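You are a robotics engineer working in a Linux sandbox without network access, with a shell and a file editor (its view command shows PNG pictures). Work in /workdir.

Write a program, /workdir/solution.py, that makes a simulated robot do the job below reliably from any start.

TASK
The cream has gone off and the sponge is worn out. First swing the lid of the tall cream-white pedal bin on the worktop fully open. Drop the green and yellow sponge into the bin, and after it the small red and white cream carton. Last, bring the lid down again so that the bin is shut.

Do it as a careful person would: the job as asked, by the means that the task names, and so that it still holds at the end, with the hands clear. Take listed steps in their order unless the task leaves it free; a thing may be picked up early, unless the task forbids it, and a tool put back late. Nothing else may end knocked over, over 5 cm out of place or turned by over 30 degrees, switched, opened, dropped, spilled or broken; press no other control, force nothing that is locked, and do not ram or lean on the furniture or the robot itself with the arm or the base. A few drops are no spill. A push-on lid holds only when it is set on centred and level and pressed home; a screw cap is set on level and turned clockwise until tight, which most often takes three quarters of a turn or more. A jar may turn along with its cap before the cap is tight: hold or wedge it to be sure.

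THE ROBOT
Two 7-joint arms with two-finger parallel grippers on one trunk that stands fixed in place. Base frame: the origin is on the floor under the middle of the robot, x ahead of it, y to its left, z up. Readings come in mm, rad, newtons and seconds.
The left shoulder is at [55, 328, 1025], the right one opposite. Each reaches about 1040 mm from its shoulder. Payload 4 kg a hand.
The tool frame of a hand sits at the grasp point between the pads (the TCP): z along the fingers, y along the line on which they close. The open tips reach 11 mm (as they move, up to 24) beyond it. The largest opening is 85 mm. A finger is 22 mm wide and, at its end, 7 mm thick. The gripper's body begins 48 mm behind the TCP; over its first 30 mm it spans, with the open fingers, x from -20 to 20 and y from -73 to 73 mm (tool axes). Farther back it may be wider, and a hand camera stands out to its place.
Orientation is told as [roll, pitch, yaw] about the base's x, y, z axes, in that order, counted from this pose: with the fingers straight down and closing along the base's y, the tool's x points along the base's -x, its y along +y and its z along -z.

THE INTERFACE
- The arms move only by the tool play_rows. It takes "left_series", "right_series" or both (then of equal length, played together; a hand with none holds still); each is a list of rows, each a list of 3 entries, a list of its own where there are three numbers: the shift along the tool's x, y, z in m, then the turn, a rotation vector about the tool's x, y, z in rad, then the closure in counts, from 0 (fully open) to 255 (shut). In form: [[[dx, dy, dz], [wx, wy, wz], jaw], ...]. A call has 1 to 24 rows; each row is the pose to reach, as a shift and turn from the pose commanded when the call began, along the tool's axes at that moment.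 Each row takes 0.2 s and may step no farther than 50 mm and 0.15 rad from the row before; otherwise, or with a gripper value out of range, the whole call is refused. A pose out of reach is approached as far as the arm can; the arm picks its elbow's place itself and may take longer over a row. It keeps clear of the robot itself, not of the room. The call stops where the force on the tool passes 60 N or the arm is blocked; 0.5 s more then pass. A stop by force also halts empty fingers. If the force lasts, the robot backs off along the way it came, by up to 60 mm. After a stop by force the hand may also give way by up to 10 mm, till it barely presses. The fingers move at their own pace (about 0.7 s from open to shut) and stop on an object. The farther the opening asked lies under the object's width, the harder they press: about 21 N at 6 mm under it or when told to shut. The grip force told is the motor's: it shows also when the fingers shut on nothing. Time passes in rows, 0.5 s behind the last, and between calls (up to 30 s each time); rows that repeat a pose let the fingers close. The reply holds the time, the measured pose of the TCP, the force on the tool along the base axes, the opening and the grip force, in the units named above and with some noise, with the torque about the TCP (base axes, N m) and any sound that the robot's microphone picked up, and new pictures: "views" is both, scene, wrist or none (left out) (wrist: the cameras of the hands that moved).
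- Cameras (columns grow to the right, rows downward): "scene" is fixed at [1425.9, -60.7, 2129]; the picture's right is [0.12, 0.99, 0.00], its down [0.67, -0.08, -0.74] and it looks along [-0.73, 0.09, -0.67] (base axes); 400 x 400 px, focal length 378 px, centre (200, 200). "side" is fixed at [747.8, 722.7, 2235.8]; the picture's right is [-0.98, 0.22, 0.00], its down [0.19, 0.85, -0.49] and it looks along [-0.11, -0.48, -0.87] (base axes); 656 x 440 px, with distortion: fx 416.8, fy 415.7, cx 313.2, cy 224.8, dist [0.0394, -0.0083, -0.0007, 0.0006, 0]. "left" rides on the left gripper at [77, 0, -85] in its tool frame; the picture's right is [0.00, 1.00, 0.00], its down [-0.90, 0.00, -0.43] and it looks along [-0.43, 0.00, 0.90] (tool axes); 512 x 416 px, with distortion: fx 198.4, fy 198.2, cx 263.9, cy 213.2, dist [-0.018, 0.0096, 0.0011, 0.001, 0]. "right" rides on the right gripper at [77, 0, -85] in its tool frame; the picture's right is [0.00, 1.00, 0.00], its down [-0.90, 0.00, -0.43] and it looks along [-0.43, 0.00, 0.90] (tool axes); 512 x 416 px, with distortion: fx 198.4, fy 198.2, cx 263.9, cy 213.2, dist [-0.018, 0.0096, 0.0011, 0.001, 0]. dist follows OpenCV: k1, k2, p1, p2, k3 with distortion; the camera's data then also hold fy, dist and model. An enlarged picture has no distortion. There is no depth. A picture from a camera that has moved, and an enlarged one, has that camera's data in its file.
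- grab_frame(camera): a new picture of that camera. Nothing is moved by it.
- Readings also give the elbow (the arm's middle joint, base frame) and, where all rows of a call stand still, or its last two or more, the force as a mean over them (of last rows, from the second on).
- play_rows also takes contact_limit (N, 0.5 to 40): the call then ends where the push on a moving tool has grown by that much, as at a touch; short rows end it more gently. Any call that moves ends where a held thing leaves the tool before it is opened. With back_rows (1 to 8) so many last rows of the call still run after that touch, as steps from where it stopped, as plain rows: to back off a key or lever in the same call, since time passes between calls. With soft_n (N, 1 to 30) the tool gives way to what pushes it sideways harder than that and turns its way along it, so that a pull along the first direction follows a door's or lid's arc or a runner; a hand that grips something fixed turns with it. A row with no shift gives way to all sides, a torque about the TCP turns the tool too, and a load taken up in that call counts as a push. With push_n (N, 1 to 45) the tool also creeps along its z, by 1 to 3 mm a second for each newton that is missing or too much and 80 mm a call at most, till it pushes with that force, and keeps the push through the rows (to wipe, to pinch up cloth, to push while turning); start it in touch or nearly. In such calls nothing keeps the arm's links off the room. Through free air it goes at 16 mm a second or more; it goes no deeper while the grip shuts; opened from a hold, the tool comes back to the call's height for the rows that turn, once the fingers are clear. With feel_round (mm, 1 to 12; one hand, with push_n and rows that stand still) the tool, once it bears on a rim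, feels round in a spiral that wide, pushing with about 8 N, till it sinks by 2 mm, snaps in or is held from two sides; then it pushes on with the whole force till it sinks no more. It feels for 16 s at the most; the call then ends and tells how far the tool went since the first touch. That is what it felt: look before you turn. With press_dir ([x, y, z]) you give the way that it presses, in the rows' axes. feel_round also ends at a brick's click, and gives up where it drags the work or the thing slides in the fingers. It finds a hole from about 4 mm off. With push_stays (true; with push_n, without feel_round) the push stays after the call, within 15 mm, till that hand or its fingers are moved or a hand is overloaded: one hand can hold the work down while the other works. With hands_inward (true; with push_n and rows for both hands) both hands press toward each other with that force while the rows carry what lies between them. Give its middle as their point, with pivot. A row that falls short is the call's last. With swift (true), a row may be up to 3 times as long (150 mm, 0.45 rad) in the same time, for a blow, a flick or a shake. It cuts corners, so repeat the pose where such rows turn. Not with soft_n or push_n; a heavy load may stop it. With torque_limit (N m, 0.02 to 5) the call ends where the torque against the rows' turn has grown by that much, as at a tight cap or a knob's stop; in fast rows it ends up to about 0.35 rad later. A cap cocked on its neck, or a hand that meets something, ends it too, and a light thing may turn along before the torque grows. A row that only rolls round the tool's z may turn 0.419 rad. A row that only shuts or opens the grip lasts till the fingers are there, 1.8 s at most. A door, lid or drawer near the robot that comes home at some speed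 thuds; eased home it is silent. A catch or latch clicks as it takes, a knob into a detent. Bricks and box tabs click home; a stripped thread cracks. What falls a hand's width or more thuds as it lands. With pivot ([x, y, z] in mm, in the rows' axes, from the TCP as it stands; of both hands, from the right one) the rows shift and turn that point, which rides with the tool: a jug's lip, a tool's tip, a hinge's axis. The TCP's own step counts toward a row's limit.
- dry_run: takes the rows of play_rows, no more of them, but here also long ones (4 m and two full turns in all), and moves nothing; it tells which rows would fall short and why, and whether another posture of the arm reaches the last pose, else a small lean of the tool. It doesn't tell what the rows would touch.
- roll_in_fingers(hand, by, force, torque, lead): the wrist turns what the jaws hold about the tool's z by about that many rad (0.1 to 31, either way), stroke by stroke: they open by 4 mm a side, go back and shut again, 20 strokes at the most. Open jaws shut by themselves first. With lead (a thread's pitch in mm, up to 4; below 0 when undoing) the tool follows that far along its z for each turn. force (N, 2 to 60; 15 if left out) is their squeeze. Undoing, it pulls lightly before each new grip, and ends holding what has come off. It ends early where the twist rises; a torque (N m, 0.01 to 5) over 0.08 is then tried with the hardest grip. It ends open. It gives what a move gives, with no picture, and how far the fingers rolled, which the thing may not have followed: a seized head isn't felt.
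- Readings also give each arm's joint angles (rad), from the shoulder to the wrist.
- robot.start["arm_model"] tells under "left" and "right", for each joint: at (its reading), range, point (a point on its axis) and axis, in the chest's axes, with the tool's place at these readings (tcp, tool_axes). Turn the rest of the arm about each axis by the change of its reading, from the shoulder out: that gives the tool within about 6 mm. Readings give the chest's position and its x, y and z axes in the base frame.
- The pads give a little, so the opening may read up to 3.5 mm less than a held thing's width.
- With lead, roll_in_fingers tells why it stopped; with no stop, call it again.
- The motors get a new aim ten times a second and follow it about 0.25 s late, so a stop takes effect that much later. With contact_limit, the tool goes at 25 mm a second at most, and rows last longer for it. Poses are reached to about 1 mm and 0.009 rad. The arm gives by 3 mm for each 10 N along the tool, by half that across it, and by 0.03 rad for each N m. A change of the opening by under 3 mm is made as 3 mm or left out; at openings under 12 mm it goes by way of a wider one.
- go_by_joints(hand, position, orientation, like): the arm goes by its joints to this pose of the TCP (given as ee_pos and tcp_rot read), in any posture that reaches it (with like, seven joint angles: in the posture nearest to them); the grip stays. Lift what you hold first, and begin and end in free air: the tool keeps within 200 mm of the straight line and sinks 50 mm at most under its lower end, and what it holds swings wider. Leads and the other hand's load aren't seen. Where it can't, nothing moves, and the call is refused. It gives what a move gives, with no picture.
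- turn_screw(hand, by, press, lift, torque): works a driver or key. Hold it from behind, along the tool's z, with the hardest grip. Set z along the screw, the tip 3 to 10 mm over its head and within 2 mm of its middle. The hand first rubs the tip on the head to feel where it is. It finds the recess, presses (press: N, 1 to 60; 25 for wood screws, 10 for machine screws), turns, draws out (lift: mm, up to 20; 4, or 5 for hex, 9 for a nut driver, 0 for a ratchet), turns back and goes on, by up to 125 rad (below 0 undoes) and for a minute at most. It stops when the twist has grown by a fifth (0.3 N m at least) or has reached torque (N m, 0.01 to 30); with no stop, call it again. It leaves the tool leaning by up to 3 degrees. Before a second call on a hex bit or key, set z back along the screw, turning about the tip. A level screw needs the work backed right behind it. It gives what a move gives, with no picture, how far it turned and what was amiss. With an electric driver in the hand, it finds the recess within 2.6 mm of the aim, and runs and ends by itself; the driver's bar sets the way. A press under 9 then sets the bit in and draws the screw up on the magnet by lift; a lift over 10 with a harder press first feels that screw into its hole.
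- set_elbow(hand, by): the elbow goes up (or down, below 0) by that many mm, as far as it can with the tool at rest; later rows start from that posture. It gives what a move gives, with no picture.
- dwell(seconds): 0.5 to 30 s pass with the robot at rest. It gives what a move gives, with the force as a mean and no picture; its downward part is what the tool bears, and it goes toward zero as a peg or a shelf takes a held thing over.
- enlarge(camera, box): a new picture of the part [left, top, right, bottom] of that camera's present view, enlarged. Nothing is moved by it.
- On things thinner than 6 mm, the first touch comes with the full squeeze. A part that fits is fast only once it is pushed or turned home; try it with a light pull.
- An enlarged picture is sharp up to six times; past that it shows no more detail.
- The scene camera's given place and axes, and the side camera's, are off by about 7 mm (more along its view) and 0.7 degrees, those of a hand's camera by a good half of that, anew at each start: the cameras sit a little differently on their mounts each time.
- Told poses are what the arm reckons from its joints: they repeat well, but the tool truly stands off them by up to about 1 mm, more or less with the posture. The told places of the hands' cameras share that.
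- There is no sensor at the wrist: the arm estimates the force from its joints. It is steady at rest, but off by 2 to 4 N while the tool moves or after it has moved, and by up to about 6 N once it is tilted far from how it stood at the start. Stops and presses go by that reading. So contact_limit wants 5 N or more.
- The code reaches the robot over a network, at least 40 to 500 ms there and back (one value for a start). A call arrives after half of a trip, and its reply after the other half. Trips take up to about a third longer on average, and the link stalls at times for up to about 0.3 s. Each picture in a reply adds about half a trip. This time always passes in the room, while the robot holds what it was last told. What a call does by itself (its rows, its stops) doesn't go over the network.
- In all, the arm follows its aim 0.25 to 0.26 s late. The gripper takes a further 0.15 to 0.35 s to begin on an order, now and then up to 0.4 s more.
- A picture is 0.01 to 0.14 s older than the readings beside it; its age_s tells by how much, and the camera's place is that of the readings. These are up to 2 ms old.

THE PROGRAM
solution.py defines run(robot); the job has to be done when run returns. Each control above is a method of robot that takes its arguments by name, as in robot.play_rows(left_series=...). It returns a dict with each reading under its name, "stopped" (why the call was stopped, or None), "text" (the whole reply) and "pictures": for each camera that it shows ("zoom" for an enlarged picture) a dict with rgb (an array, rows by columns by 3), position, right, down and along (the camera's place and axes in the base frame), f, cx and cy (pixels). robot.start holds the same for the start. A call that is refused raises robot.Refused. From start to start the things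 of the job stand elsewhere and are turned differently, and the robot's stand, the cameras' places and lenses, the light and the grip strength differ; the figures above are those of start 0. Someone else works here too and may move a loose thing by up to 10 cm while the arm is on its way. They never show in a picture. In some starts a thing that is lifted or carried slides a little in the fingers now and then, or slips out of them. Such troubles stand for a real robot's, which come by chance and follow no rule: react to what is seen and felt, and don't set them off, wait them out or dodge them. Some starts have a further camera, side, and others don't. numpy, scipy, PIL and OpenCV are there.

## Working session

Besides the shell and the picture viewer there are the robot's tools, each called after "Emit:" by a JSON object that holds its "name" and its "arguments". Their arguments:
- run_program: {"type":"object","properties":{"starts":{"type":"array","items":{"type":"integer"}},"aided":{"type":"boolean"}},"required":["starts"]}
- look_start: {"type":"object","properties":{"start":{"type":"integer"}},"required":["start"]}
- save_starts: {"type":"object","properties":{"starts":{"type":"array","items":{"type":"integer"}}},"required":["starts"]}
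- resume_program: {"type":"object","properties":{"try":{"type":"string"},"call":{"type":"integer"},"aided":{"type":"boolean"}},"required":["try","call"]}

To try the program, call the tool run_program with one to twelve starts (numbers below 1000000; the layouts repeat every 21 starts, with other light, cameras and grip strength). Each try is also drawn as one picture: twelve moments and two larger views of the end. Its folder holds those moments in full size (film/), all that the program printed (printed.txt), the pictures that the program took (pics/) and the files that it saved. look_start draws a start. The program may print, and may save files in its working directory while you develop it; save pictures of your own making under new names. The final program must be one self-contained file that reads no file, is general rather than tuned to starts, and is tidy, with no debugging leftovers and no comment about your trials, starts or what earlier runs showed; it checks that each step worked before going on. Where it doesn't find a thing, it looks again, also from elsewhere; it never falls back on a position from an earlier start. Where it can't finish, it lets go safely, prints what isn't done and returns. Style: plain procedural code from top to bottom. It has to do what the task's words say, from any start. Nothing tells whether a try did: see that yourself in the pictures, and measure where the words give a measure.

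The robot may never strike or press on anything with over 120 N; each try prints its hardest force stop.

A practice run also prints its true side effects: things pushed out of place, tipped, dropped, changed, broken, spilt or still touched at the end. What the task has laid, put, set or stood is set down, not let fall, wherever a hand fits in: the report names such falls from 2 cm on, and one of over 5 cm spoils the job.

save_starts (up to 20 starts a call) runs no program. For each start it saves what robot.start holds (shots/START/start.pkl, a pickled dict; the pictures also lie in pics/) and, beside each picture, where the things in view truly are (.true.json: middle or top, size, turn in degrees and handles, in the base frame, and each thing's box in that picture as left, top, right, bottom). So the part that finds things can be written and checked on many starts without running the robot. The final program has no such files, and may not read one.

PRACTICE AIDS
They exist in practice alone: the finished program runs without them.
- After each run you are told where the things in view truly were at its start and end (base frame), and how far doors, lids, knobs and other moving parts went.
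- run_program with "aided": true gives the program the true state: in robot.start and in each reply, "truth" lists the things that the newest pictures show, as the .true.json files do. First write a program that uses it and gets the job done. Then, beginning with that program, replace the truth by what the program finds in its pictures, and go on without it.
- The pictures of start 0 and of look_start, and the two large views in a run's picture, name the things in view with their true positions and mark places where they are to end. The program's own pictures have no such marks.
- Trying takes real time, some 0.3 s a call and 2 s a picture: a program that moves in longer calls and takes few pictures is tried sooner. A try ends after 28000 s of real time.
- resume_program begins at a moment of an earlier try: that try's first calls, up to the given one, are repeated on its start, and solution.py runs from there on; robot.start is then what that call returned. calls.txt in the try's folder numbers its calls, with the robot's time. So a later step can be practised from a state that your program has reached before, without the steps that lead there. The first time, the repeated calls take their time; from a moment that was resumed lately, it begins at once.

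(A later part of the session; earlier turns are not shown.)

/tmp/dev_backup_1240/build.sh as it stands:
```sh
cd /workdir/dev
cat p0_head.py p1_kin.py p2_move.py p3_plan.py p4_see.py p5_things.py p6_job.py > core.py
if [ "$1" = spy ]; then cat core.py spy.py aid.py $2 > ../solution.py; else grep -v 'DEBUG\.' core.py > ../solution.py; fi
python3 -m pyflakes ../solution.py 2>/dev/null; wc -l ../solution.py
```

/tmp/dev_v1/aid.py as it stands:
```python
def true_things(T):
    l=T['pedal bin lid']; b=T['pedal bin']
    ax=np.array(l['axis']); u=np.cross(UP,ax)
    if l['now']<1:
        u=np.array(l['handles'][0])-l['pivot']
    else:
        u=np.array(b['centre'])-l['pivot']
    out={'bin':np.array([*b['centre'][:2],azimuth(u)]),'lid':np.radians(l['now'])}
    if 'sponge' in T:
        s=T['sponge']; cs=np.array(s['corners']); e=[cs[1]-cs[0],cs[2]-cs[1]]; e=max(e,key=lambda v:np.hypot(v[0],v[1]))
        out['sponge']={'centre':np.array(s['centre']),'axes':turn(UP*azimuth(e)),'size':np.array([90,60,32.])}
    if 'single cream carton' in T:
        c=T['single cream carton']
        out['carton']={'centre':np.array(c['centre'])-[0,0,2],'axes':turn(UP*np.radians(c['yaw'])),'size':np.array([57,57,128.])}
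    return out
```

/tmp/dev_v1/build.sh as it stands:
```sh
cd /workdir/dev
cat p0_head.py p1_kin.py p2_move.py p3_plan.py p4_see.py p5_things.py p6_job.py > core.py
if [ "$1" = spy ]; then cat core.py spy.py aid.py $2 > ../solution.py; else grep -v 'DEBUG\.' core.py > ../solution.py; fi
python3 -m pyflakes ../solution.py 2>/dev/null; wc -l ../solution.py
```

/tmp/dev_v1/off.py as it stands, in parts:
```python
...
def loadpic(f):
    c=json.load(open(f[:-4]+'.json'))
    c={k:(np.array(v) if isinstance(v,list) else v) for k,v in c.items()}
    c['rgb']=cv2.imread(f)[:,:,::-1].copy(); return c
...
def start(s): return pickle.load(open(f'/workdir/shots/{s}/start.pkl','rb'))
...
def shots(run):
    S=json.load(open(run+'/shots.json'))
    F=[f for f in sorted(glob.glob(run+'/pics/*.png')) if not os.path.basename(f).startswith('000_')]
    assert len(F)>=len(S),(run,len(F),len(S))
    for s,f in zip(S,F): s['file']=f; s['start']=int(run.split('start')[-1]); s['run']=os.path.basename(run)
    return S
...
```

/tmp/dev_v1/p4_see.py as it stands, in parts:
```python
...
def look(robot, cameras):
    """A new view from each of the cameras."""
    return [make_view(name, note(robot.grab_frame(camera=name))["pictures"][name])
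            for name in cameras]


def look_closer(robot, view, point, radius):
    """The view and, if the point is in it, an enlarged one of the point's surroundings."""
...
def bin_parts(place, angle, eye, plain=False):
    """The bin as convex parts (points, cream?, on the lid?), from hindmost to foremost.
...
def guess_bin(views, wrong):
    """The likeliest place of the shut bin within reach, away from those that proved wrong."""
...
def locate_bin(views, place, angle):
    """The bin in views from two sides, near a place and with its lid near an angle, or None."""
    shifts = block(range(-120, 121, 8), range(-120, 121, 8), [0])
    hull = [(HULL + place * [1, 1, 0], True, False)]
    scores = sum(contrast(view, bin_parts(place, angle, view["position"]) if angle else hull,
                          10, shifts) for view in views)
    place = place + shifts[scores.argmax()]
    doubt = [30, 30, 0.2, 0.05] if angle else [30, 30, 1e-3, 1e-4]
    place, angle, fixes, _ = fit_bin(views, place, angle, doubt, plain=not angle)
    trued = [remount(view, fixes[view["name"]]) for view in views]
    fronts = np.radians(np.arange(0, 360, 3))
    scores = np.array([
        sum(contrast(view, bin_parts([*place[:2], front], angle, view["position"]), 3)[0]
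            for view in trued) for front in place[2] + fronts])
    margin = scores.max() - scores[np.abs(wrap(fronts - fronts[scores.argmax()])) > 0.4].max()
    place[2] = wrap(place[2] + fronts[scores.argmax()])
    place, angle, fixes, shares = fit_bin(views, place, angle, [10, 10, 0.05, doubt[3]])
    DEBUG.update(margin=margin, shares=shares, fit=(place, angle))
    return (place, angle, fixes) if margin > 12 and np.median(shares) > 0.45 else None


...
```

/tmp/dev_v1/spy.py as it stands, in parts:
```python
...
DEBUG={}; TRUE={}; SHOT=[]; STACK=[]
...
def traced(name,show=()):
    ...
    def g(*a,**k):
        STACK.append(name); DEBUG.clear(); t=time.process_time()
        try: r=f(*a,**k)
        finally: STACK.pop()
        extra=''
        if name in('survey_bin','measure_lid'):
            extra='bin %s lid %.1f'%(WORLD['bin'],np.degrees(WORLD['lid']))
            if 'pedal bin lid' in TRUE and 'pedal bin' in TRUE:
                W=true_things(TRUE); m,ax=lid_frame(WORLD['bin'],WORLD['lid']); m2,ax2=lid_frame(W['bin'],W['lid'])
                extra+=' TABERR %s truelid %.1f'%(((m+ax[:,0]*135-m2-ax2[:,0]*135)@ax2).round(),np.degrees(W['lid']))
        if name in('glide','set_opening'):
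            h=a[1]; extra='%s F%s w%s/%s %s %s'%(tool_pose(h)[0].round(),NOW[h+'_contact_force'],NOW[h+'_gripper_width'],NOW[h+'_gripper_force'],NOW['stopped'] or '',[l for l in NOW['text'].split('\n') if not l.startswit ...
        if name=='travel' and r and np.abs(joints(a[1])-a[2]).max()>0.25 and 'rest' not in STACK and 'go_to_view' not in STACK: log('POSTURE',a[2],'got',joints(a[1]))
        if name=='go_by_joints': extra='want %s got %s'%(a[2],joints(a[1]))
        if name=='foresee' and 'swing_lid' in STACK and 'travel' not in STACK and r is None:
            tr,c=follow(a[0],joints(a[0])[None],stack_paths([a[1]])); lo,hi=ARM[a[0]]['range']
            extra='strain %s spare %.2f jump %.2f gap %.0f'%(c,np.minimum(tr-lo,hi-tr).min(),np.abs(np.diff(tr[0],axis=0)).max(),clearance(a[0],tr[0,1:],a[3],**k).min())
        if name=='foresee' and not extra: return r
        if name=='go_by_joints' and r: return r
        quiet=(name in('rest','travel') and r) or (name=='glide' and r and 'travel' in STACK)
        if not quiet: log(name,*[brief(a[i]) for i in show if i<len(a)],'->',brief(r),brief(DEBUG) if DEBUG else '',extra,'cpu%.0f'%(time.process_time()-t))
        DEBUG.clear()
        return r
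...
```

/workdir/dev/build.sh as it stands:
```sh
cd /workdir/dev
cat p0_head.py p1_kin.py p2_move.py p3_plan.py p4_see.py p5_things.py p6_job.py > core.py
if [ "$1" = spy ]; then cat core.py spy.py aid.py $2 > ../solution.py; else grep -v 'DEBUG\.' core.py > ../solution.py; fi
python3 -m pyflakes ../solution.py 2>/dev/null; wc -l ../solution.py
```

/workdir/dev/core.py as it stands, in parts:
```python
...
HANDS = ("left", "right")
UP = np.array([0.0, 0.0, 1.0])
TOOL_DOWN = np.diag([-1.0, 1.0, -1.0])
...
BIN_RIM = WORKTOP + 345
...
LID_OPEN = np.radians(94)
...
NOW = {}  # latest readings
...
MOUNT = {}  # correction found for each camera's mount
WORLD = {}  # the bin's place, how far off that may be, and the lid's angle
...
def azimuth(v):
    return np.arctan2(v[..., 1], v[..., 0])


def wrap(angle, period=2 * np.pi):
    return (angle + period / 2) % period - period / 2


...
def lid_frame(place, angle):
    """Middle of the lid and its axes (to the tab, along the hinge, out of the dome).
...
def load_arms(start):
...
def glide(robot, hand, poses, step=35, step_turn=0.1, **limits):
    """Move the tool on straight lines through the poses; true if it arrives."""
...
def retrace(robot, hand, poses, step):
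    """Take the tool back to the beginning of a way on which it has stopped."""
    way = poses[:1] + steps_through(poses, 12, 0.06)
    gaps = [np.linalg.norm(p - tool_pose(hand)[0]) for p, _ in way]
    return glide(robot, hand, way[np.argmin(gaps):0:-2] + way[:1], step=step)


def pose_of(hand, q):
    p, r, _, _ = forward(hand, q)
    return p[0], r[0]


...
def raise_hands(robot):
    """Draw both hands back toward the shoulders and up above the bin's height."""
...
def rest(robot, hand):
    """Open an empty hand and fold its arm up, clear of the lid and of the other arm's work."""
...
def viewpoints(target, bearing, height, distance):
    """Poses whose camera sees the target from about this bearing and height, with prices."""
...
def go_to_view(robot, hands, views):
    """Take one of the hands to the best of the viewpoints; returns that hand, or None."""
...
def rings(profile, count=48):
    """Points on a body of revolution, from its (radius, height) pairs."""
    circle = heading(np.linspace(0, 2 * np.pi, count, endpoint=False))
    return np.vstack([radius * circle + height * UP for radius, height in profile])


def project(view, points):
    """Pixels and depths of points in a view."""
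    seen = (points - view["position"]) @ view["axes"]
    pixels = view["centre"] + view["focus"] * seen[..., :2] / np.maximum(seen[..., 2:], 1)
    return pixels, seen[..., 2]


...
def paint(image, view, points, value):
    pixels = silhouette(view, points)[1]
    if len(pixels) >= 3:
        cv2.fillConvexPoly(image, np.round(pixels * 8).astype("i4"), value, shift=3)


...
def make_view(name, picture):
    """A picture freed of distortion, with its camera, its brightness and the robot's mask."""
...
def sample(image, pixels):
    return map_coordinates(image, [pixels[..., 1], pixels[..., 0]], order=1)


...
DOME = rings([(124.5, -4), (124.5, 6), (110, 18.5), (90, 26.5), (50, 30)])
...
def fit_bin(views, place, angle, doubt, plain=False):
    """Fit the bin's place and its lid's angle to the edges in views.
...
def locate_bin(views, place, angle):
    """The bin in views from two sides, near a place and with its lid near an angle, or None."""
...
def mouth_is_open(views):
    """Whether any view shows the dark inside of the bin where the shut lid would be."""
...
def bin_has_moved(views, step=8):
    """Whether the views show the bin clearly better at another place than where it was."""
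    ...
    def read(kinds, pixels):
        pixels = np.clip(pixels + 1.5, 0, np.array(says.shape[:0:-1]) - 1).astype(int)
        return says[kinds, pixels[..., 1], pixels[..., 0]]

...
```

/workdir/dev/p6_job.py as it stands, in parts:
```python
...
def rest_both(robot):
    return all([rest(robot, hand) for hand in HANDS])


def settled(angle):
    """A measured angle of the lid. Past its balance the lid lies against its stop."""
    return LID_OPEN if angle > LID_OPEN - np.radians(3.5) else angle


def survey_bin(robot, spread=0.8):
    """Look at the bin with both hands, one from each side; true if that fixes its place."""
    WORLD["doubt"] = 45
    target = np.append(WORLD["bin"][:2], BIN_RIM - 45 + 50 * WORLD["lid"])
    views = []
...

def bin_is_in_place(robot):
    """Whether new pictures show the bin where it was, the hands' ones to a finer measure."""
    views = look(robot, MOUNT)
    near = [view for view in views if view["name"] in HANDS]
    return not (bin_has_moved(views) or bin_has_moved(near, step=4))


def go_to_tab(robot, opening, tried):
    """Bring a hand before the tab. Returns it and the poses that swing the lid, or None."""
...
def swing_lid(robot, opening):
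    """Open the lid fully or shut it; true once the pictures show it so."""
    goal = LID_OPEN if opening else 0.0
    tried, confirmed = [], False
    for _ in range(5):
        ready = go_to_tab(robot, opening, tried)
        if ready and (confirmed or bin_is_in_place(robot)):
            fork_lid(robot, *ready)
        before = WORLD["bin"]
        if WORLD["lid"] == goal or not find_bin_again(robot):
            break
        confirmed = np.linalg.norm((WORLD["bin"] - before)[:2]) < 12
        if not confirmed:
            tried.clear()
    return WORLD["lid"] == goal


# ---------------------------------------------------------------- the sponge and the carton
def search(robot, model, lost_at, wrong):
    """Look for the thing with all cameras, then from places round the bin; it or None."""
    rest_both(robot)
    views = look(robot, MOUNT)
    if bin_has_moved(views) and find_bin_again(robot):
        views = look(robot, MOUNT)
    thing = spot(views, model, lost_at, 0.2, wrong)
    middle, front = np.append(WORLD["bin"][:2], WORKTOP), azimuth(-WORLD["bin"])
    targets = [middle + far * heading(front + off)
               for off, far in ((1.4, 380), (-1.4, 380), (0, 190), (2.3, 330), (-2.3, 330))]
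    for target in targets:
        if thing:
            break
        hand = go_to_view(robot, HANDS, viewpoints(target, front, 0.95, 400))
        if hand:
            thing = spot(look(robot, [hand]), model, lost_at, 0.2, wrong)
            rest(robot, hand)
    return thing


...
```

```bash
cd /workdir/runs; cut -c1-210 024_start150/log.txt | grep -v "go_by_joints\|set_opening" | head -90
```

```text
   2.7    glide left -> True  [ 329.  335. 1351.] F[-1.1, -2.5, -2.3] w85.1/0.0   cpu0
   5.3    glide right -> True  [ 328. -334. 1350.] F[-1.3, 1.2, 1.3] w85.1/0.1   cpu0
   5.3    guess_bin -> [458. 518.   0.]   cpu5
  21.4      go_to_view [left] -> left   cpu1
  37.8      go_to_view [right] -> right   cpu1
  42.1      locate_bin -> [[465.15 516.69  -0.71] -0.00 {left:[ 0.78  3.27 -1.63 -0.    0.    0.  ] right:[ 3.13  0.73 -2.11 -0.01  0.01 -0.  ]}] {margin:56.60 shares:[0.7  0.75 0.73 0.75] fit:[[465.15 516.69  
  42.1    survey_bin -> True  bin [465.15 516.69  -0.71] lid 0.0 TABERR [-0. -0.  0.] truelid -0.0 cpu6
  42.1  find_bin -> True   cpu11
  42.1      plan_swing True -> [left {side:1 swing:[0.44 0.35] tilt:0.00} [-1.85 -0.96 -1.66  1.47  0.63  1.16 -0.02]]   cpu1
  59.4    go_to_tab -> [left [19]]   cpu2
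  59.4      bin_has_moved -> False {here:734.84 best:745.84 shift:[-8. 32.  0.]}  cpu1
  59.4      bin_has_moved -> False {here:146.04 best:146.04 shift:[-4.  0.  0.]}  cpu0
  59.4    bin_is_in_place -> True   cpu1
  64.9      glide left -> True  [ 558.  396. 1250.] F[-0.7, -8.9, 0.8] w25.6/0.0   cpu0
  74.0      glide left -> True  [ 350.  571. 1523.] F[-1.8, -6.2, 0.8] w25.6/0.1   cpu0
  79.0      glide left -> True  [ 327.  593. 1520.] F[0.1, -5.3, 0.9] w25.6/0.1   cpu0
  80.8      glide left -> True  [ 282.  545. 1545.] F[-0.9, -4.5, -0.4] w25.6/0.2   cpu0
  80.8        mouth_is_open -> False {greys:[103.35348]}  cpu0
  80.8      measure_lid -> None  bin [465.15 516.69  -0.71] lid 0.0 TABERR [-278.   -0. -259.] truelid 94.0 cpu0
  80.8    fork_lid -> None   cpu0
  98.8        go_to_view [left] -> left   cpu0
 114.1        go_to_view [right] -> right   cpu0
 119.2        locate_bin -> [[465.   517.98  -0.38] 0.00 {left:[-1.67  0.42  1.05 -0.   -0.    0.  ] right:[-0.14  1.04 -2.04  0.    0.   -0.  ]}] {margin:33.12 shares:[0.45 0.4  0.53 0.52] fit:[[465.   517.98 
 119.2      survey_bin -> True  bin [465.   517.98  -0.38] lid 0.0 TABERR [-278.   44. -251.] truelid 94.0 cpu7
 119.2    find_bin_again -> True   cpu7
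 119.2      plan_swing True -> [left {side:1 swing:[0.44 0.35] tilt:0.26} [0.9  1.06 1.31 0.97 0.56 1.59 0.1 ]]   cpu1
 145.4    go_to_tab -> [left [19]]   cpu3
 149.0      glide left -> True  [ 592.  434. 1250.] F[1.1, -7.3, 1.1] w26.0/0.1   cpu0
 158.2      glide left -> True  [ 343.  536. 1523.] F[0.6, -6.3, 1.1] w26.0/0.0   cpu0
 163.1      glide left -> True  [ 314.  549. 1521.] F[0.7, -5.3, 0.1] w26.0/0.3   cpu0
 165.0      glide left -> True  [ 304.  484. 1545.] F[0.1, -3.8, 0.3] w26.0/0.1   cpu0
 165.0        mouth_is_open -> True {greys:[26.04087 110.894424]}  cpu0
 165.0      measure_lid -> None  bin [465.   517.98  -0.38] lid 94.0 TABERR [ -3. -44.  38.] truelid 84.3 cpu0
 165.0    fork_lid -> None   cpu0
 165.0  swing_lid -> True   cpu14
 181.9        bin_has_moved -> False {here:202.98 best:213.84 shift:[ 32. -24.   0.]}  cpu1
 181.9        spot [scene right left side] -> <[126. 766. 916.] az129 up1 sh0.94 ERR [4. 9.]>   cpu0
 181.9      search -> <[126. 766. 916.] az129 up1 sh0.94 ERR [4. 9.]>   cpu2
 181.9      plan_grasp -> [left [-0.77  0.13  0.46  1.59  0.17  1.3   2.08] [[127.04 763.99 928.  ] ~ 178.07]]   cpu4
 196.6        spot [left] -> <[121. 760. 916.] az-48 up1 sh1.00 ERR [-1.  3.]>   cpu0
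 202.2        glide left -> True  [134. 746. 990.] F[1.5, -0.9, 0.4] w85.1/0.2   cpu0
 202.2        spot [left] -> <[121. 757. 916.] az131 up1 sh1.00 ERR [-1. -0.]>   cpu0
 206.0        glide left -> True  [123. 755. 928.] F[0.5, -1.7, 0.6] w85.1/0.0   cpu0
 206.0      close_in -> [<[121. 757. 916.] az131 up1 sh1.00 ERR [-1. -0.]> True]   cpu0
 207.8    pick_up -> [left ~]   cpu7
 209.6      glide left -> True  [ 123.  755. 1014.] F[1.7, -0.3, -2.4] w39.1/7.7   cpu0
 217.4      glide left -> True  [ 460.  511. 1345.] F[0.0, -3.9, -0.4] w39.1/7.3   cpu0
 217.4      bin_has_moved -> False {here:255.45 best:263.10 shift:[ 24. -16.   0.]}  cpu1
 217.4    carry_over_bin -> True   cpu2
 220.7    shows_in_bin -> True {area:5642.48}  cpu0
 220.7  drop_in_bin sponge -> True   cpu8
 233.1        bin_has_moved -> False {here:204.18 best:215.93 shift:[ 32. -24.   0.]}  cpu0
 233.1        spot [scene right left side] -> <[753. 293. 960.] az118 up1 sh0.73 ERR [3. 7.]>   cpu1
 233.1      search -> <[753. 293. 960.] az118 up1 sh0.73 ERR [3. 7.]>   cpu2
 233.1      plan_grasp -> [left [ 0.87  0.87  1.57  1.16 -0.86  1.31 -0.11] [[ 752.68  293.42 1000.  ] ~ 115.47]]   cpu1
 252.7        spot [left] -> <[751. 285. 960.] az-54 up1 sh0.75 ERR [ 1. -1.]>   cpu0
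 256.5        glide left -> True  [ 725.  266. 1056.] F[-0.3, -2.5, 0.1] w85.1/0.1   cpu0
 256.5        spot [left] -> <[748. 290. 960.] az125 up1 sh0.82 ERR [-2.  4.]>   cpu0
 260.4        glide left -> True  [ 749.  290. 1000.] F[-1.3, -2.6, 1.2] w85.1/0.1   cpu0
 260.4      close_in -> [<[748. 290. 960.] az125 up1 sh0.82 ERR [-2.  4.]> True]   cpu0
 261.8    pick_up -> [left ~]   cpu4
 263.8      glide left -> True  [ 749.  290. 1086.] F[-1.0, -2.4, -5.1] w55.3/34.0   cpu0
 269.7      glide left -> True  [ 451.  495. 1378.] F[-1.1, -5.2, -3.4] w55.3/33.7   cpu0
 269.7      bin_has_moved -> False {here:325.71 best:337.84 shift:[ 24. -24.   0.]}  cpu1
 269.7    carry_over_bin -> True   cpu1
 273.2    shows_in_bin -> False {area:0.00}  cpu0
 302.2      go_to_view [left right] -> left   cpu1
 302.2      shows_in_bin -> True {area:628.39}  cpu0
 302.2    look_into_bin -> True   cpu3
 302.2  drop_in_bin carton -> True   cpu8
 314.3      plan_swing False -> [left {side:1 swing:[0. 0.] tilt:0.52} [-1.83 -0.58 -1.26  1.14  0.84  1.48 -1.1 ]]   cpu1
 331.3    go_to_tab -> [left [19]]   cpu3
 331.3      bin_has_moved -> False {here:322.36 best:339.79 shift:[ 24. -24.   0.]}  cpu0
 331.3      bin_has_moved -> True {here:1.58 best:22.90 shift:[52.  0.  0.]}  cpu0
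 331.3    bin_is_in_place -> False   cpu1
 353.3        go_to_view [left] -> left   cpu0
 365.8        go_to_view [right] -> right   cpu0
 370.5        locate_bin -> [[464.13 517.53  -0.7 ] 1.48 {left:[ 0.95 -0.89 -1.49  0.   -0.    0.  ] right:[-0.38 -0.66  1.11 -0.   -0.    0.  ]}] {margin:173.59 shares:[0.59 0.53 0.7  0.69] fit:[[464.13 517.53
 370.5      survey_bin -> True  bin [464.13 517.53  -0.7 ] lid 84.9 TABERR [-0.  0.  5.] truelid 84.2 cpu3
 370.5    find_bin_again -> True   cpu3
 370.5      plan_swing False -> [left {side:1 swing:[ 0.   -0.21] tilt:0.00} [ 0.57 -0.58 -0.06  1.95  1.7   1.44 -1.3 ]]   cpu1
 385.9    go_to_tab -> [left [19]]   cpu1
 389.6      glide left -> True  [ 359.  554. 1509.] F[-0.9, -6.9, -0.3] w26.4/0.0   cpu0
 396.6      glide left -> True  [ 545.  398. 1279.] F[-0.5, -4.8, 0.0] w26.4/0.4   cpu0
 401.0      glide left -> True  [ 547.  398. 1251.] F[-0.2, -4.0, 0.3] w26.4/0.0   cpu0
 402.8      glide left -> True  [ 502.  344. 1251.] F[-0.1, -3.1, -1.0] w26.4/0.1   cpu0
 402.8        mouth_is_open -> False {greys:[254.78891 252.44553]}  cpu0
 402.8      measure_lid -> None  bin [464.13 517.53  -0.7 ] lid 0.0 TABERR [-2.  2.  0.] truelid -0.0 cpu0
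 402.8    fork_lid -> None   cpu0
 402.8  swing_lid -> True   cpu7
```

```bash
cd /workdir/dev; grep -n -A16 "^def locate_bin" p4_see.py | head -5; grep -n -A13 "^def mouth_is_open" p4_see.py; grep -n "DEBUG" p4_see.py p6_job.py; cat > z6.py <<'EOF'
import sys,collections
import off
exec(open('core.py').read()); exec(open('aid.py').read()); DEBUG={}
def view_of(s):
    for h in HANDS:
        q=np.array(s['q'][h]); p,R=pose_of(h,q)
        NOW.update({h+'_ee_pos':p,h+'_tcp_rot':Rotation.from_matrix(R@TOOL_DOWN).as_euler('xyz'),h+'_joint angles':q,h+'_gripper_width':s['w'][h]})
    MOUNT[s['cam']]=np.array(s['mount'])
    return make_view(s['cam'],off.loadpic(s['file']))
def groups(pat,tag):
    import glob,os
    for r in sorted(glob.glob('/workdir/runs/'+pat)):
        if not os.path.exists(r+'/shots.json'): continue
        try: S=off.shots(r)
        except AssertionError: continue
        if not S or 'q' not in S[0]: continue
        load_arms(off.start(S[0]['start']%21)); g=[]
        for s in S+[{'tag':''}]:
            if s['tag'].endswith(tag) and (tag!='survey_bin' or len(g)<4): g.append(s)
            elif g: yield g; g=[s] if s['tag'].endswith(tag) else []
if __name__=='__main__':
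    c=collections.Counter()
    for tag in ('measure_lid','survey_bin'):
        for g in groups('0*',tag): c[tag,g[0]['run'][:3],round(g[-1]['T']['pedal bin lid']['now']/10)*10 if 'pedal bin lid' in g[-1]['T'] else None,len(g)]+=1
    print(sorted(c.items(),key=str))
EOF
python3 z6.py
```

```text
258:def locate_bin(views, place, angle):
259-    """The bin in views from two sides, near a place and with its lid near an angle, or None."""
260-    shifts = block(range(-120, 121, 8), range(-120, 121, 8), [0])
261-    hull = [(HULL + place * [1, 1, 0], True, False)]
262-    scores = sum(contrast(view, bin_parts(place, angle, view["position"]) if angle else hull,
279:def mouth_is_open(views):
280-    """Whether any view shows the dark inside of the bin where the shut lid would be."""
281-    mouth = rings([(radius, BIN_RIM) for radius in (25, 50, 70, 85)], 24) + WORLD["bin"] * [1, 1, 0]
282-    greys = []
283-    for view in views:
284-        pixels, depth = project(view, mouth)
285-        free = (sample(view["free"], pixels) > 0.9) & (depth > 50)
286-        if free.mean() > 0.35 and view["position"][2] > BIN_RIM + 50:
287-            greys.append(np.median(sample(view["grey"], pixels[free])))
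288-    DEBUG.update(greys=greys)
289-    return min(greys, default=255) < 80
290-
291-
292-def bin_has_moved(views, step=8):
p4_see.py:275:    DEBUG.update(margin=margin, shares=shares, fit=(place, angle))
p4_see.py:288:    DEBUG.update(greys=greys)
p4_see.py:302:    DEBUG.update(here=here, best=total.max(), shift=shifts[total.argmax()])
[(('measure_lid', '011', 0, 4), 2), (('measure_lid', '011', 90, 4), 2), (('measure_lid', '012', 0, 4), 12), (('measure_lid', '012', 90, 4), 12), (('measure_lid', '013', 0, 4), 6), (('measure_lid', '013', 90, 4), 9), (('measure_lid', '014', 0, 4), 6), (('measure_lid', '014', 90, 4), 8), (('measure_lid', '015', 0, 3), 1), (('measure_lid', '016', 0, 4), 12), (('measure_lid', '016', 90, 4), 12), (('measure_lid', '021', 0, 4), 4), (('measure_lid', '021', 90, 4), 4), (('measure_lid', '024', 0, 4), 1), (('measure_lid', '024', 80, 4), 1), (('measure_lid', '024', 90, 4), 1), (('survey_bin', '011', 0, 4), 2), (('survey_bin', '011', 90, 4), 2), (('survey_bin', '012', 0, 4), 12), (('survey_bin', '012', 90, 4), 14), (('survey_bin', '013', 0, 4), 9), (('survey_bin', '014', 0, 4), 8), (('survey_bin', '014', 90, 4), 2), (('survey_bin', '016', 0, 4), 12), (('survey_bin', '021', 0, 4), 4), (('survey_bin', '024', 0, 4), 1), (('survey_bin', '024', 80, 4), 1), (('survey_bin', '024', 90, 4), 1)]
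```

```bash
cd /workdir/dev; python3 - <<'EOF'
s=open('p4_see.py').read()
a=s.index('def mouth_is_open(views):'); b=s.index('def bin_has_moved(')
s=s[:a]+s[b:]
new='''def mouth_state(views, place):
    """"open" if a view shows the bin's dark inside, "shut" if all show the lid there, or None.

    Only those parts of the mouth count that neither an arm nor an open lid would hide.
    """
    mouth = rings([(radius, BIN_RIM) for radius in (25, 50, 70, 85)], 24) + place * [1, 1, 0]
    middle, axes = lid_frame(place, LID_OPEN)
    greys = []
    for view in views:
        free = view["free"].copy()
        paint(free, view, middle + 1.1 * DOME @ axes.T, 0)
        pixels, depth = project(view, mouth)
        seen = (sample(free, pixels) > 0.9) & (depth > 50)
        if seen.mean() > 0.25 and view["position"][2] > BIN_RIM + 50:
            greys.append(np.median(sample(view["grey"], pixels[seen])))
    DEBUG.update(greys=greys)
    if not greys:
        return None
    return "open" if min(greys) < 80 else "shut"


'''.replace('""""open" if a view shows the bin\'s dark inside, "shut" if all show the lid there, or None.','"""Whether the views show the bin\'s mouth "open" (dark) or "shut"; None if none sees it.')
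a=s.index('def locate_bin(')
s=s[:a]+new+s[a:]
open('p4_see.py','w').write(s)
EOF
cat p0_head.py p1_kin.py p2_move.py p3_plan.py p4_see.py p5_things.py p6_job.py > core.py
cat > z7.py <<'EOF'
from z6 import *
import z6
if sys.argv[1]=='m':
    O=[];Sh=[]
    for g in groups('0*','measure_lid'):
        V=[view_of(s) for s in g]; s=g[-1]; T=s['T']; true=T['pedal bin lid']['now']; place=np.array(s['bin'])
        st=mouth_state(V,place); gr=[int(x) for x in DEBUG['greys']]
        if true>45:
            m,ax=lid_frame(place,LID_OPEN); near=[min((v for v in V if v['name'] in HANDS),key=lambda v:np.linalg.norm(v['position']-m-ax[:,0]*130))]
            _,a,_,sh=fit_bin(near,place,LID_OPEN,[2,2,.01,.03])
            O.append('%d:%s%s a%.0f s%.2f'%(s['start'],'' if st=='open' and true>93 else '!!true%.0f '%true,gr,np.degrees(a),sh[0]))
        else: Sh.append('%d:%s%s'%(s['start'],'' if st=='shut' else '!!',gr))
    print('OPEN',' | '.join(O).replace(', ',',')); print('SHUT',' '.join(Sh).replace(', ',','))
else:
    for g in groups('0[12][124]*','survey_bin'):
        s=g[-1]; true=s['T']['pedal bin lid']['now']
        if true<45 and s['run'][:3] not in('012','024'): continue
        V=[view_of(x) for x in g]; W=true_things(s['T']); out=[]
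        for a in (0.,LID_OPEN):
            r=locate_bin(V,np.array(s['bin']),a); p,an=DEBUG['fit']; sh=np.median(DEBUG['shares']); mg=DEBUG['margin']
            out.append('%s sh%.2f mg%.0f e%.0f/%.0f a%.0f %s'%('ok' if r else '--',sh,mg,np.linalg.norm((p-W['bin'])[:2]),np.degrees(wrap(p[2]-W['bin'][2])),np.degrees(an),mouth_state(V,p))+'%d'%min(DEBUG['greys'],default=-1))
        print(s['start'],'true%.0f'%true,' || '.join(out),flush=True)
EOF
export OMP_NUM_THREADS=1 OPENBLAS_NUM_THREADS=1; (timeout 560 python3 z7.py m > f0.txt 2>&1 &) ; timeout 560 python3 z7.py s > f1.txt 2>&1; cat f0.txt f1.txt
```

```text
OPEN 0:[19,58] a95 s0.55 | 3:[29] a95 s0.54 | 42:[36,56,25] a94 s0.52 | 43:[32,21] a94 s0.57 | 44:[19,41,12] a95 s0.43 | 45:[31] a94 s0.44 | 46:[48,90] a95 s0.62 | 47:[29,11] a95 s0.50 | 48:[27,30,19] a95 s0.59 | 49:[15,17] a95 s0.65 | 50:[17,91] a94 s0.55 | 51:[21,41] a94 s0.56 | 52:[20,43,47] a95 s0.59 | 53:[13,42] a94 s0.38 | 54:[35,14] a95 s0.51 | 55:[32,54,21] a95 s0.57 | 56:[19,47,23] a94 s0.39 | 57:[11] a95 s0.61 | 58:[17,32,14] a94 s0.56 | 59:[38,24] a94 s0.60 | 60:[17,41,20] a94 s0.41 | 61:[14,39,24] a94 s0.56 | 62:[11,17] a95 s0.56 | 55:[32,54,21] a95 s0.49 | 64:[15,34] a95 s0.56 | 66:[26,10] a94 s0.45 | 71:[27] a94 s0.46 | 72:[35,18] a94 s0.57 | 73:[19,46,28] a95 s0.61 | 74:[30,14] a95 s0.54 | 79:[25,34,65] a94 s0.62 | 101:[38,15] a94 s0.54 | 102:[18,33,60] a94 s0.56 | 103:[35,66] a94 s0.50 | 104:[13,75] a94 s0.51 | 85:[23,15] a94 s0.52 | 87:[15] a94 s0.37 | 92:[23] a94 s0.41 | 93:[28,19] a94 s0.60 | 96:[13,45] a95 s0.55 | 97:[13,54,26] a94 s0.47 | 98:[13,55,18] a94 s0.45 | 99:[16,22] a95 s0.57 | 111:[20,25,24] a95 s0.67 | 114:[19,39] a94 s0.57 | 30:[25,16] a94 s0.51 | 97:[13,56,26] a94 s0.46 | 150:!!true94 [] a94 s0.53 | 150:!!true84 [21,117] a93 s0.12
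SHUT 0:[238,254] 3:[253,234] 42:[254,252,254] 43:[254,254] 44:[225,248,231] 45:[253] 46:[254,244] 47:[234,250,216] 48:[184,254,241] 49:[235,254] 50:[225,249] 51:[242,254] 52:[248,253,224] 53:[233,249] 54:[254,230] 55:[250,245,245] 56:[225,251,244] 57:[243,236] 58:[233,254,254] 62:[217,221] 55:[252,248,245] 66:[252,237] 71:[210,253] 73:[254,254,253] 74:[245,244,217] 79:[249,227,241] 71:[210] 101:[254,227,239] 102:[254,243,247] 103:[226,231,254] 104:[230,229] 85:[254,228] 87:[235,231] 92:[254] 93:[243,239] 96:[207,254] 97:[242,249,222] 98:[209,254,236] 99:[242,235] 111:[250,254,248] 114:[219,253] 30:[229,236] 97:[242,254,222] 150:[254]
0 true94 ok sh0.47 mg53 e3/16 a0 open38 || ok sh0.65 mg342 e4/0 a94 open30
3 true94 ok sh0.51 mg47 e2/3 a0 open32 || ok sh0.66 mg335 e3/0 a95 open17
42 true-0 ok sh0.74 mg71 e0/0 a0 shut231 || -- sh0.56 mg3 e2/120 a99 shut225
42 true94 ok sh0.45 mg52 e3/16 a-0 open43 || ok sh0.63 mg345 e2/0 a94 open43
43 true-0 ok sh0.71 mg59 e2/-0 a0 shut243 || ok sh0.50 mg15 e3/-128 a93 shut242
43 true94 -- sh0.51 mg1 e2/-123 a0 open25 || ok sh0.49 mg385 e9/1 a96 open25
44 true-0 ok sh0.77 mg51 e1/0 a0 shut235 || -- sh0.45 mg0 e4/-135 a82 shut244
44 true94 ok sh0.49 mg34 e0/-23 a-0 open21 || ok sh0.57 mg249 e1/0 a95 open22
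45 true-0 ok sh0.67 mg51 e4/-1 a-0 shut227 || ok sh0.46 mg16 e3/137 a82 shut222
45 true94 -- sh0.42 mg44 e3/6 a-0 open23 || ok sh0.56 mg323 e1/0 a95 open17
46 true-0 ok sh0.79 mg66 e4/1 a0 shut208 || -- sh0.57 mg10 e5/131 a86 shut211
46 true94 ok sh0.52 mg39 e5/22 a0 open35 || ok sh0.70 mg349 e5/0 a95 open28
47 true-0 ok sh0.71 mg45 e5/0 a0 shut230 || -- sh0.51 mg3 e5/-132 a81 shut240
47 true94 ok sh0.48 mg44 e6/-20 a0 open17 || ok sh0.62 mg317 e5/-0 a95 open17
48 true-0 ok sh0.74 mg62 e1/-0 a0 shut216 || ok sh0.49 mg12 e1/-55 a94 shut242
48 true94 ok sh0.50 mg35 e4/-23 a-0 open23 || ok sh0.66 mg255 e4/-1 a94 open22
49 true-0 ok sh0.73 mg67 e4/-0 a0 shut235 || ok sh0.56 mg14 e1/-115 a93 shut248
49 true94 ok sh0.53 mg46 e3/-6 a0 open28 || ok sh0.66 mg316 e3/-1 a95 open28
50 true-0 ok sh0.76 mg58 e2/0 a0 shut237 || ok sh0.55 mg12 e1/-122 a85 shut239
50 true94 ok sh0.52 mg16 e1/34 a0 open24 || ok sh0.53 mg363 e3/-0 a96 open23
51 true-0 ok sh0.74 mg52 e1/0 a0 shut246 || -- sh0.56 mg3 e1/-142 a97 shut246
51 true94 -- sh0.48 mg5 e2/-124 a0 open23 || ok sh0.47 mg464 e5/-1 a94 open23
51 true94 -- sh0.49 mg10 e3/-110 a0 open22 || -- sh0.44 mg394 e7/-1 a94 open23
51 true94 -- sh0.47 mg2 e4/146 a0 open28 || ok sh0.46 mg413 e4/-0 a95 open24
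52 true-0 ok sh0.73 mg55 e4/1 a0 shut232 || ok sh0.53 mg18 e4/-55 a102 shut232
52 true94 ok sh0.49 mg36 e6/-14 a0 open31 || ok sh0.64 mg303 e5/-0 a94 open31
53 true-0 ok sh0.72 mg58 e6/-0 a0 shut235 || ok sh0.50 mg13 e4/35 a101 shut235
53 true94 -- sh0.44 mg37 e6/25 a0 open28 || ok sh0.60 mg385 e7/1 a95 open23
71 true94 ok sh0.50 mg20 e5/36 a0 open25 || ok sh0.53 mg294 e7/0 a96 open25
71 true94 ok sh0.51 mg17 e5/38 a0 open26 || ok sh0.56 mg372 e8/0 a96 open26
150 true-0 ok sh0.73 mg57 e1/-0 a-0 shut205 || ok sh0.56 mg19 e2/138 a85 shut206
150 true94 ok sh0.48 mg33 e2/19 a0 open28 || ok sh0.63 mg134 e1/0 a95 open19
150 true84 ok sh0.50 mg48 e2/-0 a0 open18 || ok sh0.64 mg174 e2/0 a85 open17
```

```bash
cd /workdir/dev; python3 - <<'EOF'
def sub(f,a,b):
    s=open(f).read(); assert s.count(a)==1,(f,a,s.count(a)); open(f,'w').write(s.replace(a,b))
sub('p4_see.py','''    return (place, angle, fixes) if margin > 12 and np.median(shares) > 0.45 else None
''','''    state, least = ("open", 0.38) if is_raised else ("shut", 0.5)
    borne_out = margin > 12 and np.median(shares) > least and mouth_state(views, place) == state
    return (place, settled(angle) if is_raised else 0.0, fixes) if borne_out else None
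''')
sub('p4_see.py','''def locate_bin(views, place, angle):
    """The bin in views from two sides, near a place and with its lid near an angle, or None."""
''','''def settled(angle):
    """A measured angle of the lid. Past its balance the lid lies against its stop."""
    return LID_OPEN if angle > LID_OPEN - np.radians(3.5) else angle


def locate_bin(views, place, is_raised):
    """The bin in views from two sides, near a place and with its lid raised or shut, or None."""
    angle = LID_OPEN * is_raised
''')
sub('p4_see.py','''bin_parts(place, angle, view["position"]) if angle else hull,''','''bin_parts(place, angle, view["position"]) if is_raised else hull,''')
sub('p4_see.py','''if angle else [30, 30, 1e-3, 1e-4]''','''if is_raised else [30, 30, 1e-3, 1e-4]''')
sub('p4_see.py','''plain=not angle)''','''plain=not is_raised)''')
s=open('p6_job.py').read()
a=s.index('def settled('); b=s.index('def bin_is_in_place(')
s=s[:a]+'''def survey_bin(robot, spread):
    """Look at the bin with both hands, one from each side; true if that fixes its place and lid."""
    WORLD["doubt"] = 45
    target = np.append(WORLD["bin"][:2], BIN_RIM - 45 + 50 * WORLD["lid"])
    views = []
    for hand, off in zip(HANDS, (-spread, spread)):
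        go_to_view(robot, [hand], viewpoints(target, azimuth(-target) + off, 0.6, 480))
        view, = look(robot, [hand])
        views += look_closer(robot, view, target + 45 * UP, 190 + 25 * WORLD["lid"])
        rest(robot, hand)
    found = locate_bin(views, WORLD["bin"], is_raised=False)
    if WORLD["lid"] and not found:
        found = locate_bin(views, WORLD["bin"], is_raised=True)
    if found:
        place, angle, fixes = found
        WORLD.update(bin=place, doubt=0, lid=angle)
        for hand in HANDS:
            MOUNT[hand] = MOUNT[hand] + fixes[hand]
    return bool(found)


def find_bin(robot):
    """Find the shut bin and the way it faces; true if it is found."""
    views = [make_view(*named) for named in robot.start["pictures"].items()]
    raise_hands(robot)
    wrong = []
    for spread in (0.8, 1.15, 0.5, 0.95, 0.65):
        views = views[-6:] + look(robot, MOUNT)
        WORLD["bin"] = guess_bin(views, wrong)
        if survey_bin(robot, spread):
            return True
        wrong.append(WORLD["bin"])
    return False


def find_bin_again(robot):
    """Measure the bin and its lid anew, keeping clear of an open lid meanwhile; true if found."""
    WORLD.update(doubt=45, lid=LID_OPEN)
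    rest_both(robot)
    return any(survey_bin(robot, spread) for spread in (0.8, 1.15, 0.5, 0.95))


def lid_shows_swung(robot, hand, opening):
    """Whether new pictures, with this hand near the tab, show the lid fully open or shut."""
    views = look(robot, MOUNT)
    state = mouth_state(views, WORLD["bin"])
    if not opening:
        return state == "shut"
    near = [view for view in views if view["name"] == hand]
    _, angle, _, shares = fit_bin(near, WORLD["bin"], LID_OPEN, [2, 2, 0.01, 0.03])
    DEBUG.update(angle=np.degrees(angle), shares=shares)
    return state == "open" and shares[0] > 0.25 and settled(angle) == LID_OPEN


def fork_lid(robot, hand, poses):
    """Slip the fingers round the tab, swing the lid, ease it home and draw out; true if done."""
    went = (glide(robot, hand, poses[:3], step=15, contact_limit=12)
            and glide(robot, hand, poses[3:-3], step=14)
            and glide(robot, hand, poses[-3:-2], step=1.5))
    if went:
        glide(robot, hand, poses[-2:], step=15)
    else:
        retrace(robot, hand, poses[:-2], 5)
    return went


'''+s[b:]
a=s.index('    tried, confirmed = [], False'); b=s.index('        confirmed = np.linalg')
s=s[:a]+'''    tried, confirmed = [], False
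    for _ in range(5):
        if WORLD["lid"] == goal:
            break
        ready = go_to_tab(robot, opening, tried)
        if ready and (confirmed or bin_is_in_place(robot)):
            hand, poses = ready
            if fork_lid(robot, hand, poses) and lid_shows_swung(robot, hand, opening):
                WORLD["lid"] = goal
                break
        before = WORLD["bin"]
        if not find_bin_again(robot):
            return False
'''+s[b:]
old='''    if bin_has_moved(views) and find_bin_again(robot):
        views = look(robot, MOUNT)
'''
assert old in s
s=s.replace(old,'''    if bin_has_moved(views) or mouth_state(views, WORLD["bin"]) == "shut":
        if not (find_bin_again(robot) and swing_lid(robot, opening=True)):
            return None
        rest_both(robot)
        views = look(robot, MOUNT)
''')
open('p6_job.py','w').write(s)
s=open('spy.py').read().replace('mouth_is_open','mouth_state').replace("if name in('survey_bin','measure_lid')","if name in('survey_bin','swing_lid')").replace('measure_lid','lid_shows_swung'); open('spy.py','w').write(s)
EOF
bash build.sh spy; grep -n "measure_lid\|mouth_is_open" lg.py; sed -n '112,128p' ../runs/023_start150/calls.txt | tr '\n' ';'
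cat > z8.py <<'EOF'
from z6 import *
import collections
c=collections.Counter()
for g in groups('0[12][12461]*','pick_up/search'):
    g=g[:4]; V=[view_of(s) for s in g]; s=g[-1]
    st=mouth_state(V,np.array(s['bin'])); c[st]+=1
    if st!='open': print(s['run'],st,DEBUG['greys'])
print(c)
EOF
export OMP_NUM_THREADS=1 OPENBLAS_NUM_THREADS=1; python3 z8.py; cp ../solution.py spy_build.py; cat > ../solution.py <<'EOF'
def run(robot):
    r = robot.start
    print(r["t"], r["left_ee_pos"], "w", r["left_gripper_width"], "f", r["left_gripper_force"], r.get("stopped"))
    print([l[:300] for l in r.get("text", "").split("\n") if not l.startswith(("left_", "right_", "chest", "t:"))])
EOF
```

```text
1613 ../solution.py
20:        if n=='measure_lid': add('lid',re.search(r' lid ([\d.-]+)',l)[1])
27:        bad=('-> False' in l and n not in('bin_has_moved','mouth_is_open')) or ('-> None' in l and n not in('measure_lid','fork_lid')) or (n=='bin_has_moved' and '-> True' in l) or (n=='close_in' and 'False]' in l) or n=='retrace'
112 230.4 s go_by_joints;113 233.8 s go_by_joints;114 235.0 s play_rows;115 235.1 s grab_frame;116 238.6 s play_rows;117 238.7 s grab_frame;118 242.4 s play_rows;119 243.8 s play_rows;120 245.6 s play_rows;121 246.6 s play_rows;122 250.7 s play_rows;123 252.1 s play_rows;124 253.5 s play_rows;125 256.1 s play_rows;126 259.1 s go_by_joints;127 261.8 s go_by_joints;128 264.2 s go_by_joints;Counter({'open': 103})
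```

Emit:
{"name": "resume_program", "arguments": {"try": "023_start150", "call": 120}}

```text
start 150: the program ran to its end; ended at 246 s after 0 calls; force stops 0; side effects: cream carton is still touched; picture: runs/025_start150/film.png
truly, at the start (base frame, mm): pedal bin lid middle [466.0, 516.0, 1263.0], turned to -0.0 degrees (shut 0.0, open 94.0); sponge middle [122.0, 757.0, 916.0]; pedal bin middle [465.0, 516.0, 1072.0], turned 50.0 degrees; single cream carton middle [750.0, 286.0, 966.0], turned -55.0 degrees; pedal middle [579.0, 419.0, 939.0], turned to -0.0 degrees (shut 0.0, open 6.0); lid middle [750.0, 286.0, 1031.0], turned -55.0 degrees
truly, at the end (base frame, mm): pedal bin lid middle [364.0, 603.0, 1376.0], turned to 87.3 degrees (shut 0.0, open 94.0); sponge middle [457.0, 578.0, 957.0]; pedal bin middle [465.0, 516.0, 1072.0], turned 49.0 degrees; single cream carton middle [751.0, 283.0, 1050.0], turned -56.0 degrees; lid middle [752.0, 282.0, 1115.0], turned -56.0 degrees; medium steel bowl middle [851.0, 452.0, 952.0], turned -45.0 degrees; vanilla batter middle [855.0, 450.0, 916.0]; pedal middle [579.0, 419.0, 939.0], turned to -0.0 degrees (shut 0.0, open 6.0); vanilla petit four middle [1136.0, 221.0, 926.0], turned -45.0 degrees
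truly, parts that move: pedal bin lid turns from 0 (shut) to 94 (open) degrees: -0 at the start, -0 to 94 on the way, 87.3 at the end; pedal turns from 0 (shut) to 6 (open) degrees: -0 at the start, -0 to -0 on the way, -0 at the end; top left drawer unit drawer slides from 0 (shut) to 475 (open) mm: 0 at the start, 0 to 0 on the way, 0 at the end; hob power key slides from 0 (shut) to 2 (open) mm: -0 at the start, -0 to -0 on the way, -0 at the end; back left ring key slides from 0 (shut) to 2 (open) mm: -0 at the start, -0 to -0 on the way, -0 at the end; front left ring key slides from 0 (shut) to 2 (open) mm: -0 at the start, -0 to -0 on the way, -0 at the end; middle ring key slides from 0 (shut) to 2 (open) mm: -0 at the start, -0 to -0 on the way, -0 at the end; second left drawer unit drawer slides from 0 (shut) to 475 (open) mm: 0 at the start, 0 to 0 on the way, 0 at the end
245.8 [752.8, 283.9, 1084.8] w 55.3 f 33.8 None
["left joints allow a turn about the tool's z of: [4.189, -2.443]"]
```

Emit:
{"name": "resume_program", "arguments": {"try": "023_start150", "call": 121}}

```text
start 150: the program ran to its end; ended at 247 s after 0 calls; force stops 0; side effects: cream carton is still touched; picture: runs/026_start150/film.png
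truly, at the start (base frame, mm): pedal bin lid middle [466.0, 516.0, 1263.0], turned to -0.0 degrees (shut 0.0, open 94.0); sponge middle [122.0, 757.0, 916.0]; pedal bin middle [465.0, 516.0, 1072.0], turned 50.0 degrees; single cream carton middle [750.0, 286.0, 966.0], turned -55.0 degrees; pedal middle [579.0, 419.0, 939.0], turned to -0.0 degrees (shut 0.0, open 6.0); lid middle [750.0, 286.0, 1031.0], turned -55.0 degrees
truly, at the end (base frame, mm): pedal bin lid middle [364.0, 603.0, 1376.0], turned to 87.3 degrees (shut 0.0, open 94.0); pedal bin middle [465.0, 516.0, 1072.0], turned 49.0 degrees; single cream carton middle [750.0, 285.0, 1053.0], turned -56.0 degrees; lid middle [751.0, 283.0, 1117.0], turned -56.0 degrees; medium steel bowl middle [851.0, 452.0, 952.0], turned -45.0 degrees; vanilla batter middle [855.0, 450.0, 916.0]; pedal middle [579.0, 419.0, 939.0], turned to -0.0 degrees (shut 0.0, open 6.0); vanilla petit four middle [1136.0, 221.0, 926.0], turned -45.0 degrees
truly, parts that move: pedal bin lid turns from 0 (shut) to 94 (open) degrees: -0 at the start, -0 to 87.3 on the way, 87.3 at the end; pedal turns from 0 (shut) to 6 (open) degrees: -0 at the start, -0 to -0 on the way, -0 at the end
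246.8 [752.2, 285.2, 1086.5] w 55.3 f 33.8 None
["left joints allow a turn about the tool's z of: [4.189, -2.443]"]
```

```bash
cd /workdir/dev; sed -i "s/if n=='measure_lid'/if n=='swing_lid'/; s/'mouth_is_open'/'mouth_state'/; s/not in('measure_lid','fork_lid')/not in('x',)/" lg.py; cat > uns.py <<'EOF'
_fl=fork_lid; _ls=lid_shows_swung; _run=run; H={'n':{True:0,False:0}}
def run(robot):
    H['mode']=int(np.asarray(robot.start['pictures']['scene']['rgb']).astype(int).sum())%3
    print('mode',H['mode']); _run(robot)
def fork_lid(robot,hand,poses):
    opening=poses[-3][0][2]>poses[2][0][2]; H['n'][bool(opening)]+=1
    if H['n'][bool(opening)]==1:
        if H['mode']==1: poses=[(p-r[:,2]*(70 if k==0 else 0)*0-r[:,2]*(0 if k in(0,len(poses)-1) else 35 if k in(1,len(poses)-2) else 70),r) for k,(p,r) in enumerate(poses)]
        if H['mode']==2 and opening:
            p,r=poses[-4]; p0,r0=poses[-5]; p=(p+p0)/2; poses=poses[:-4]+[(p,r),(p-r[:,2]*35,r),(p-r[:,2]*70,r)]
    return _fl(robot,hand,poses)
def lid_shows_swung(robot,hand,opening):
    r=_ls(robot,hand,opening)
    return False if H['mode']==0 and H['n'][bool(opening)]==1 else r
EOF
bash build.sh spy uns.py
```

```text
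1627 ../solution.py
```

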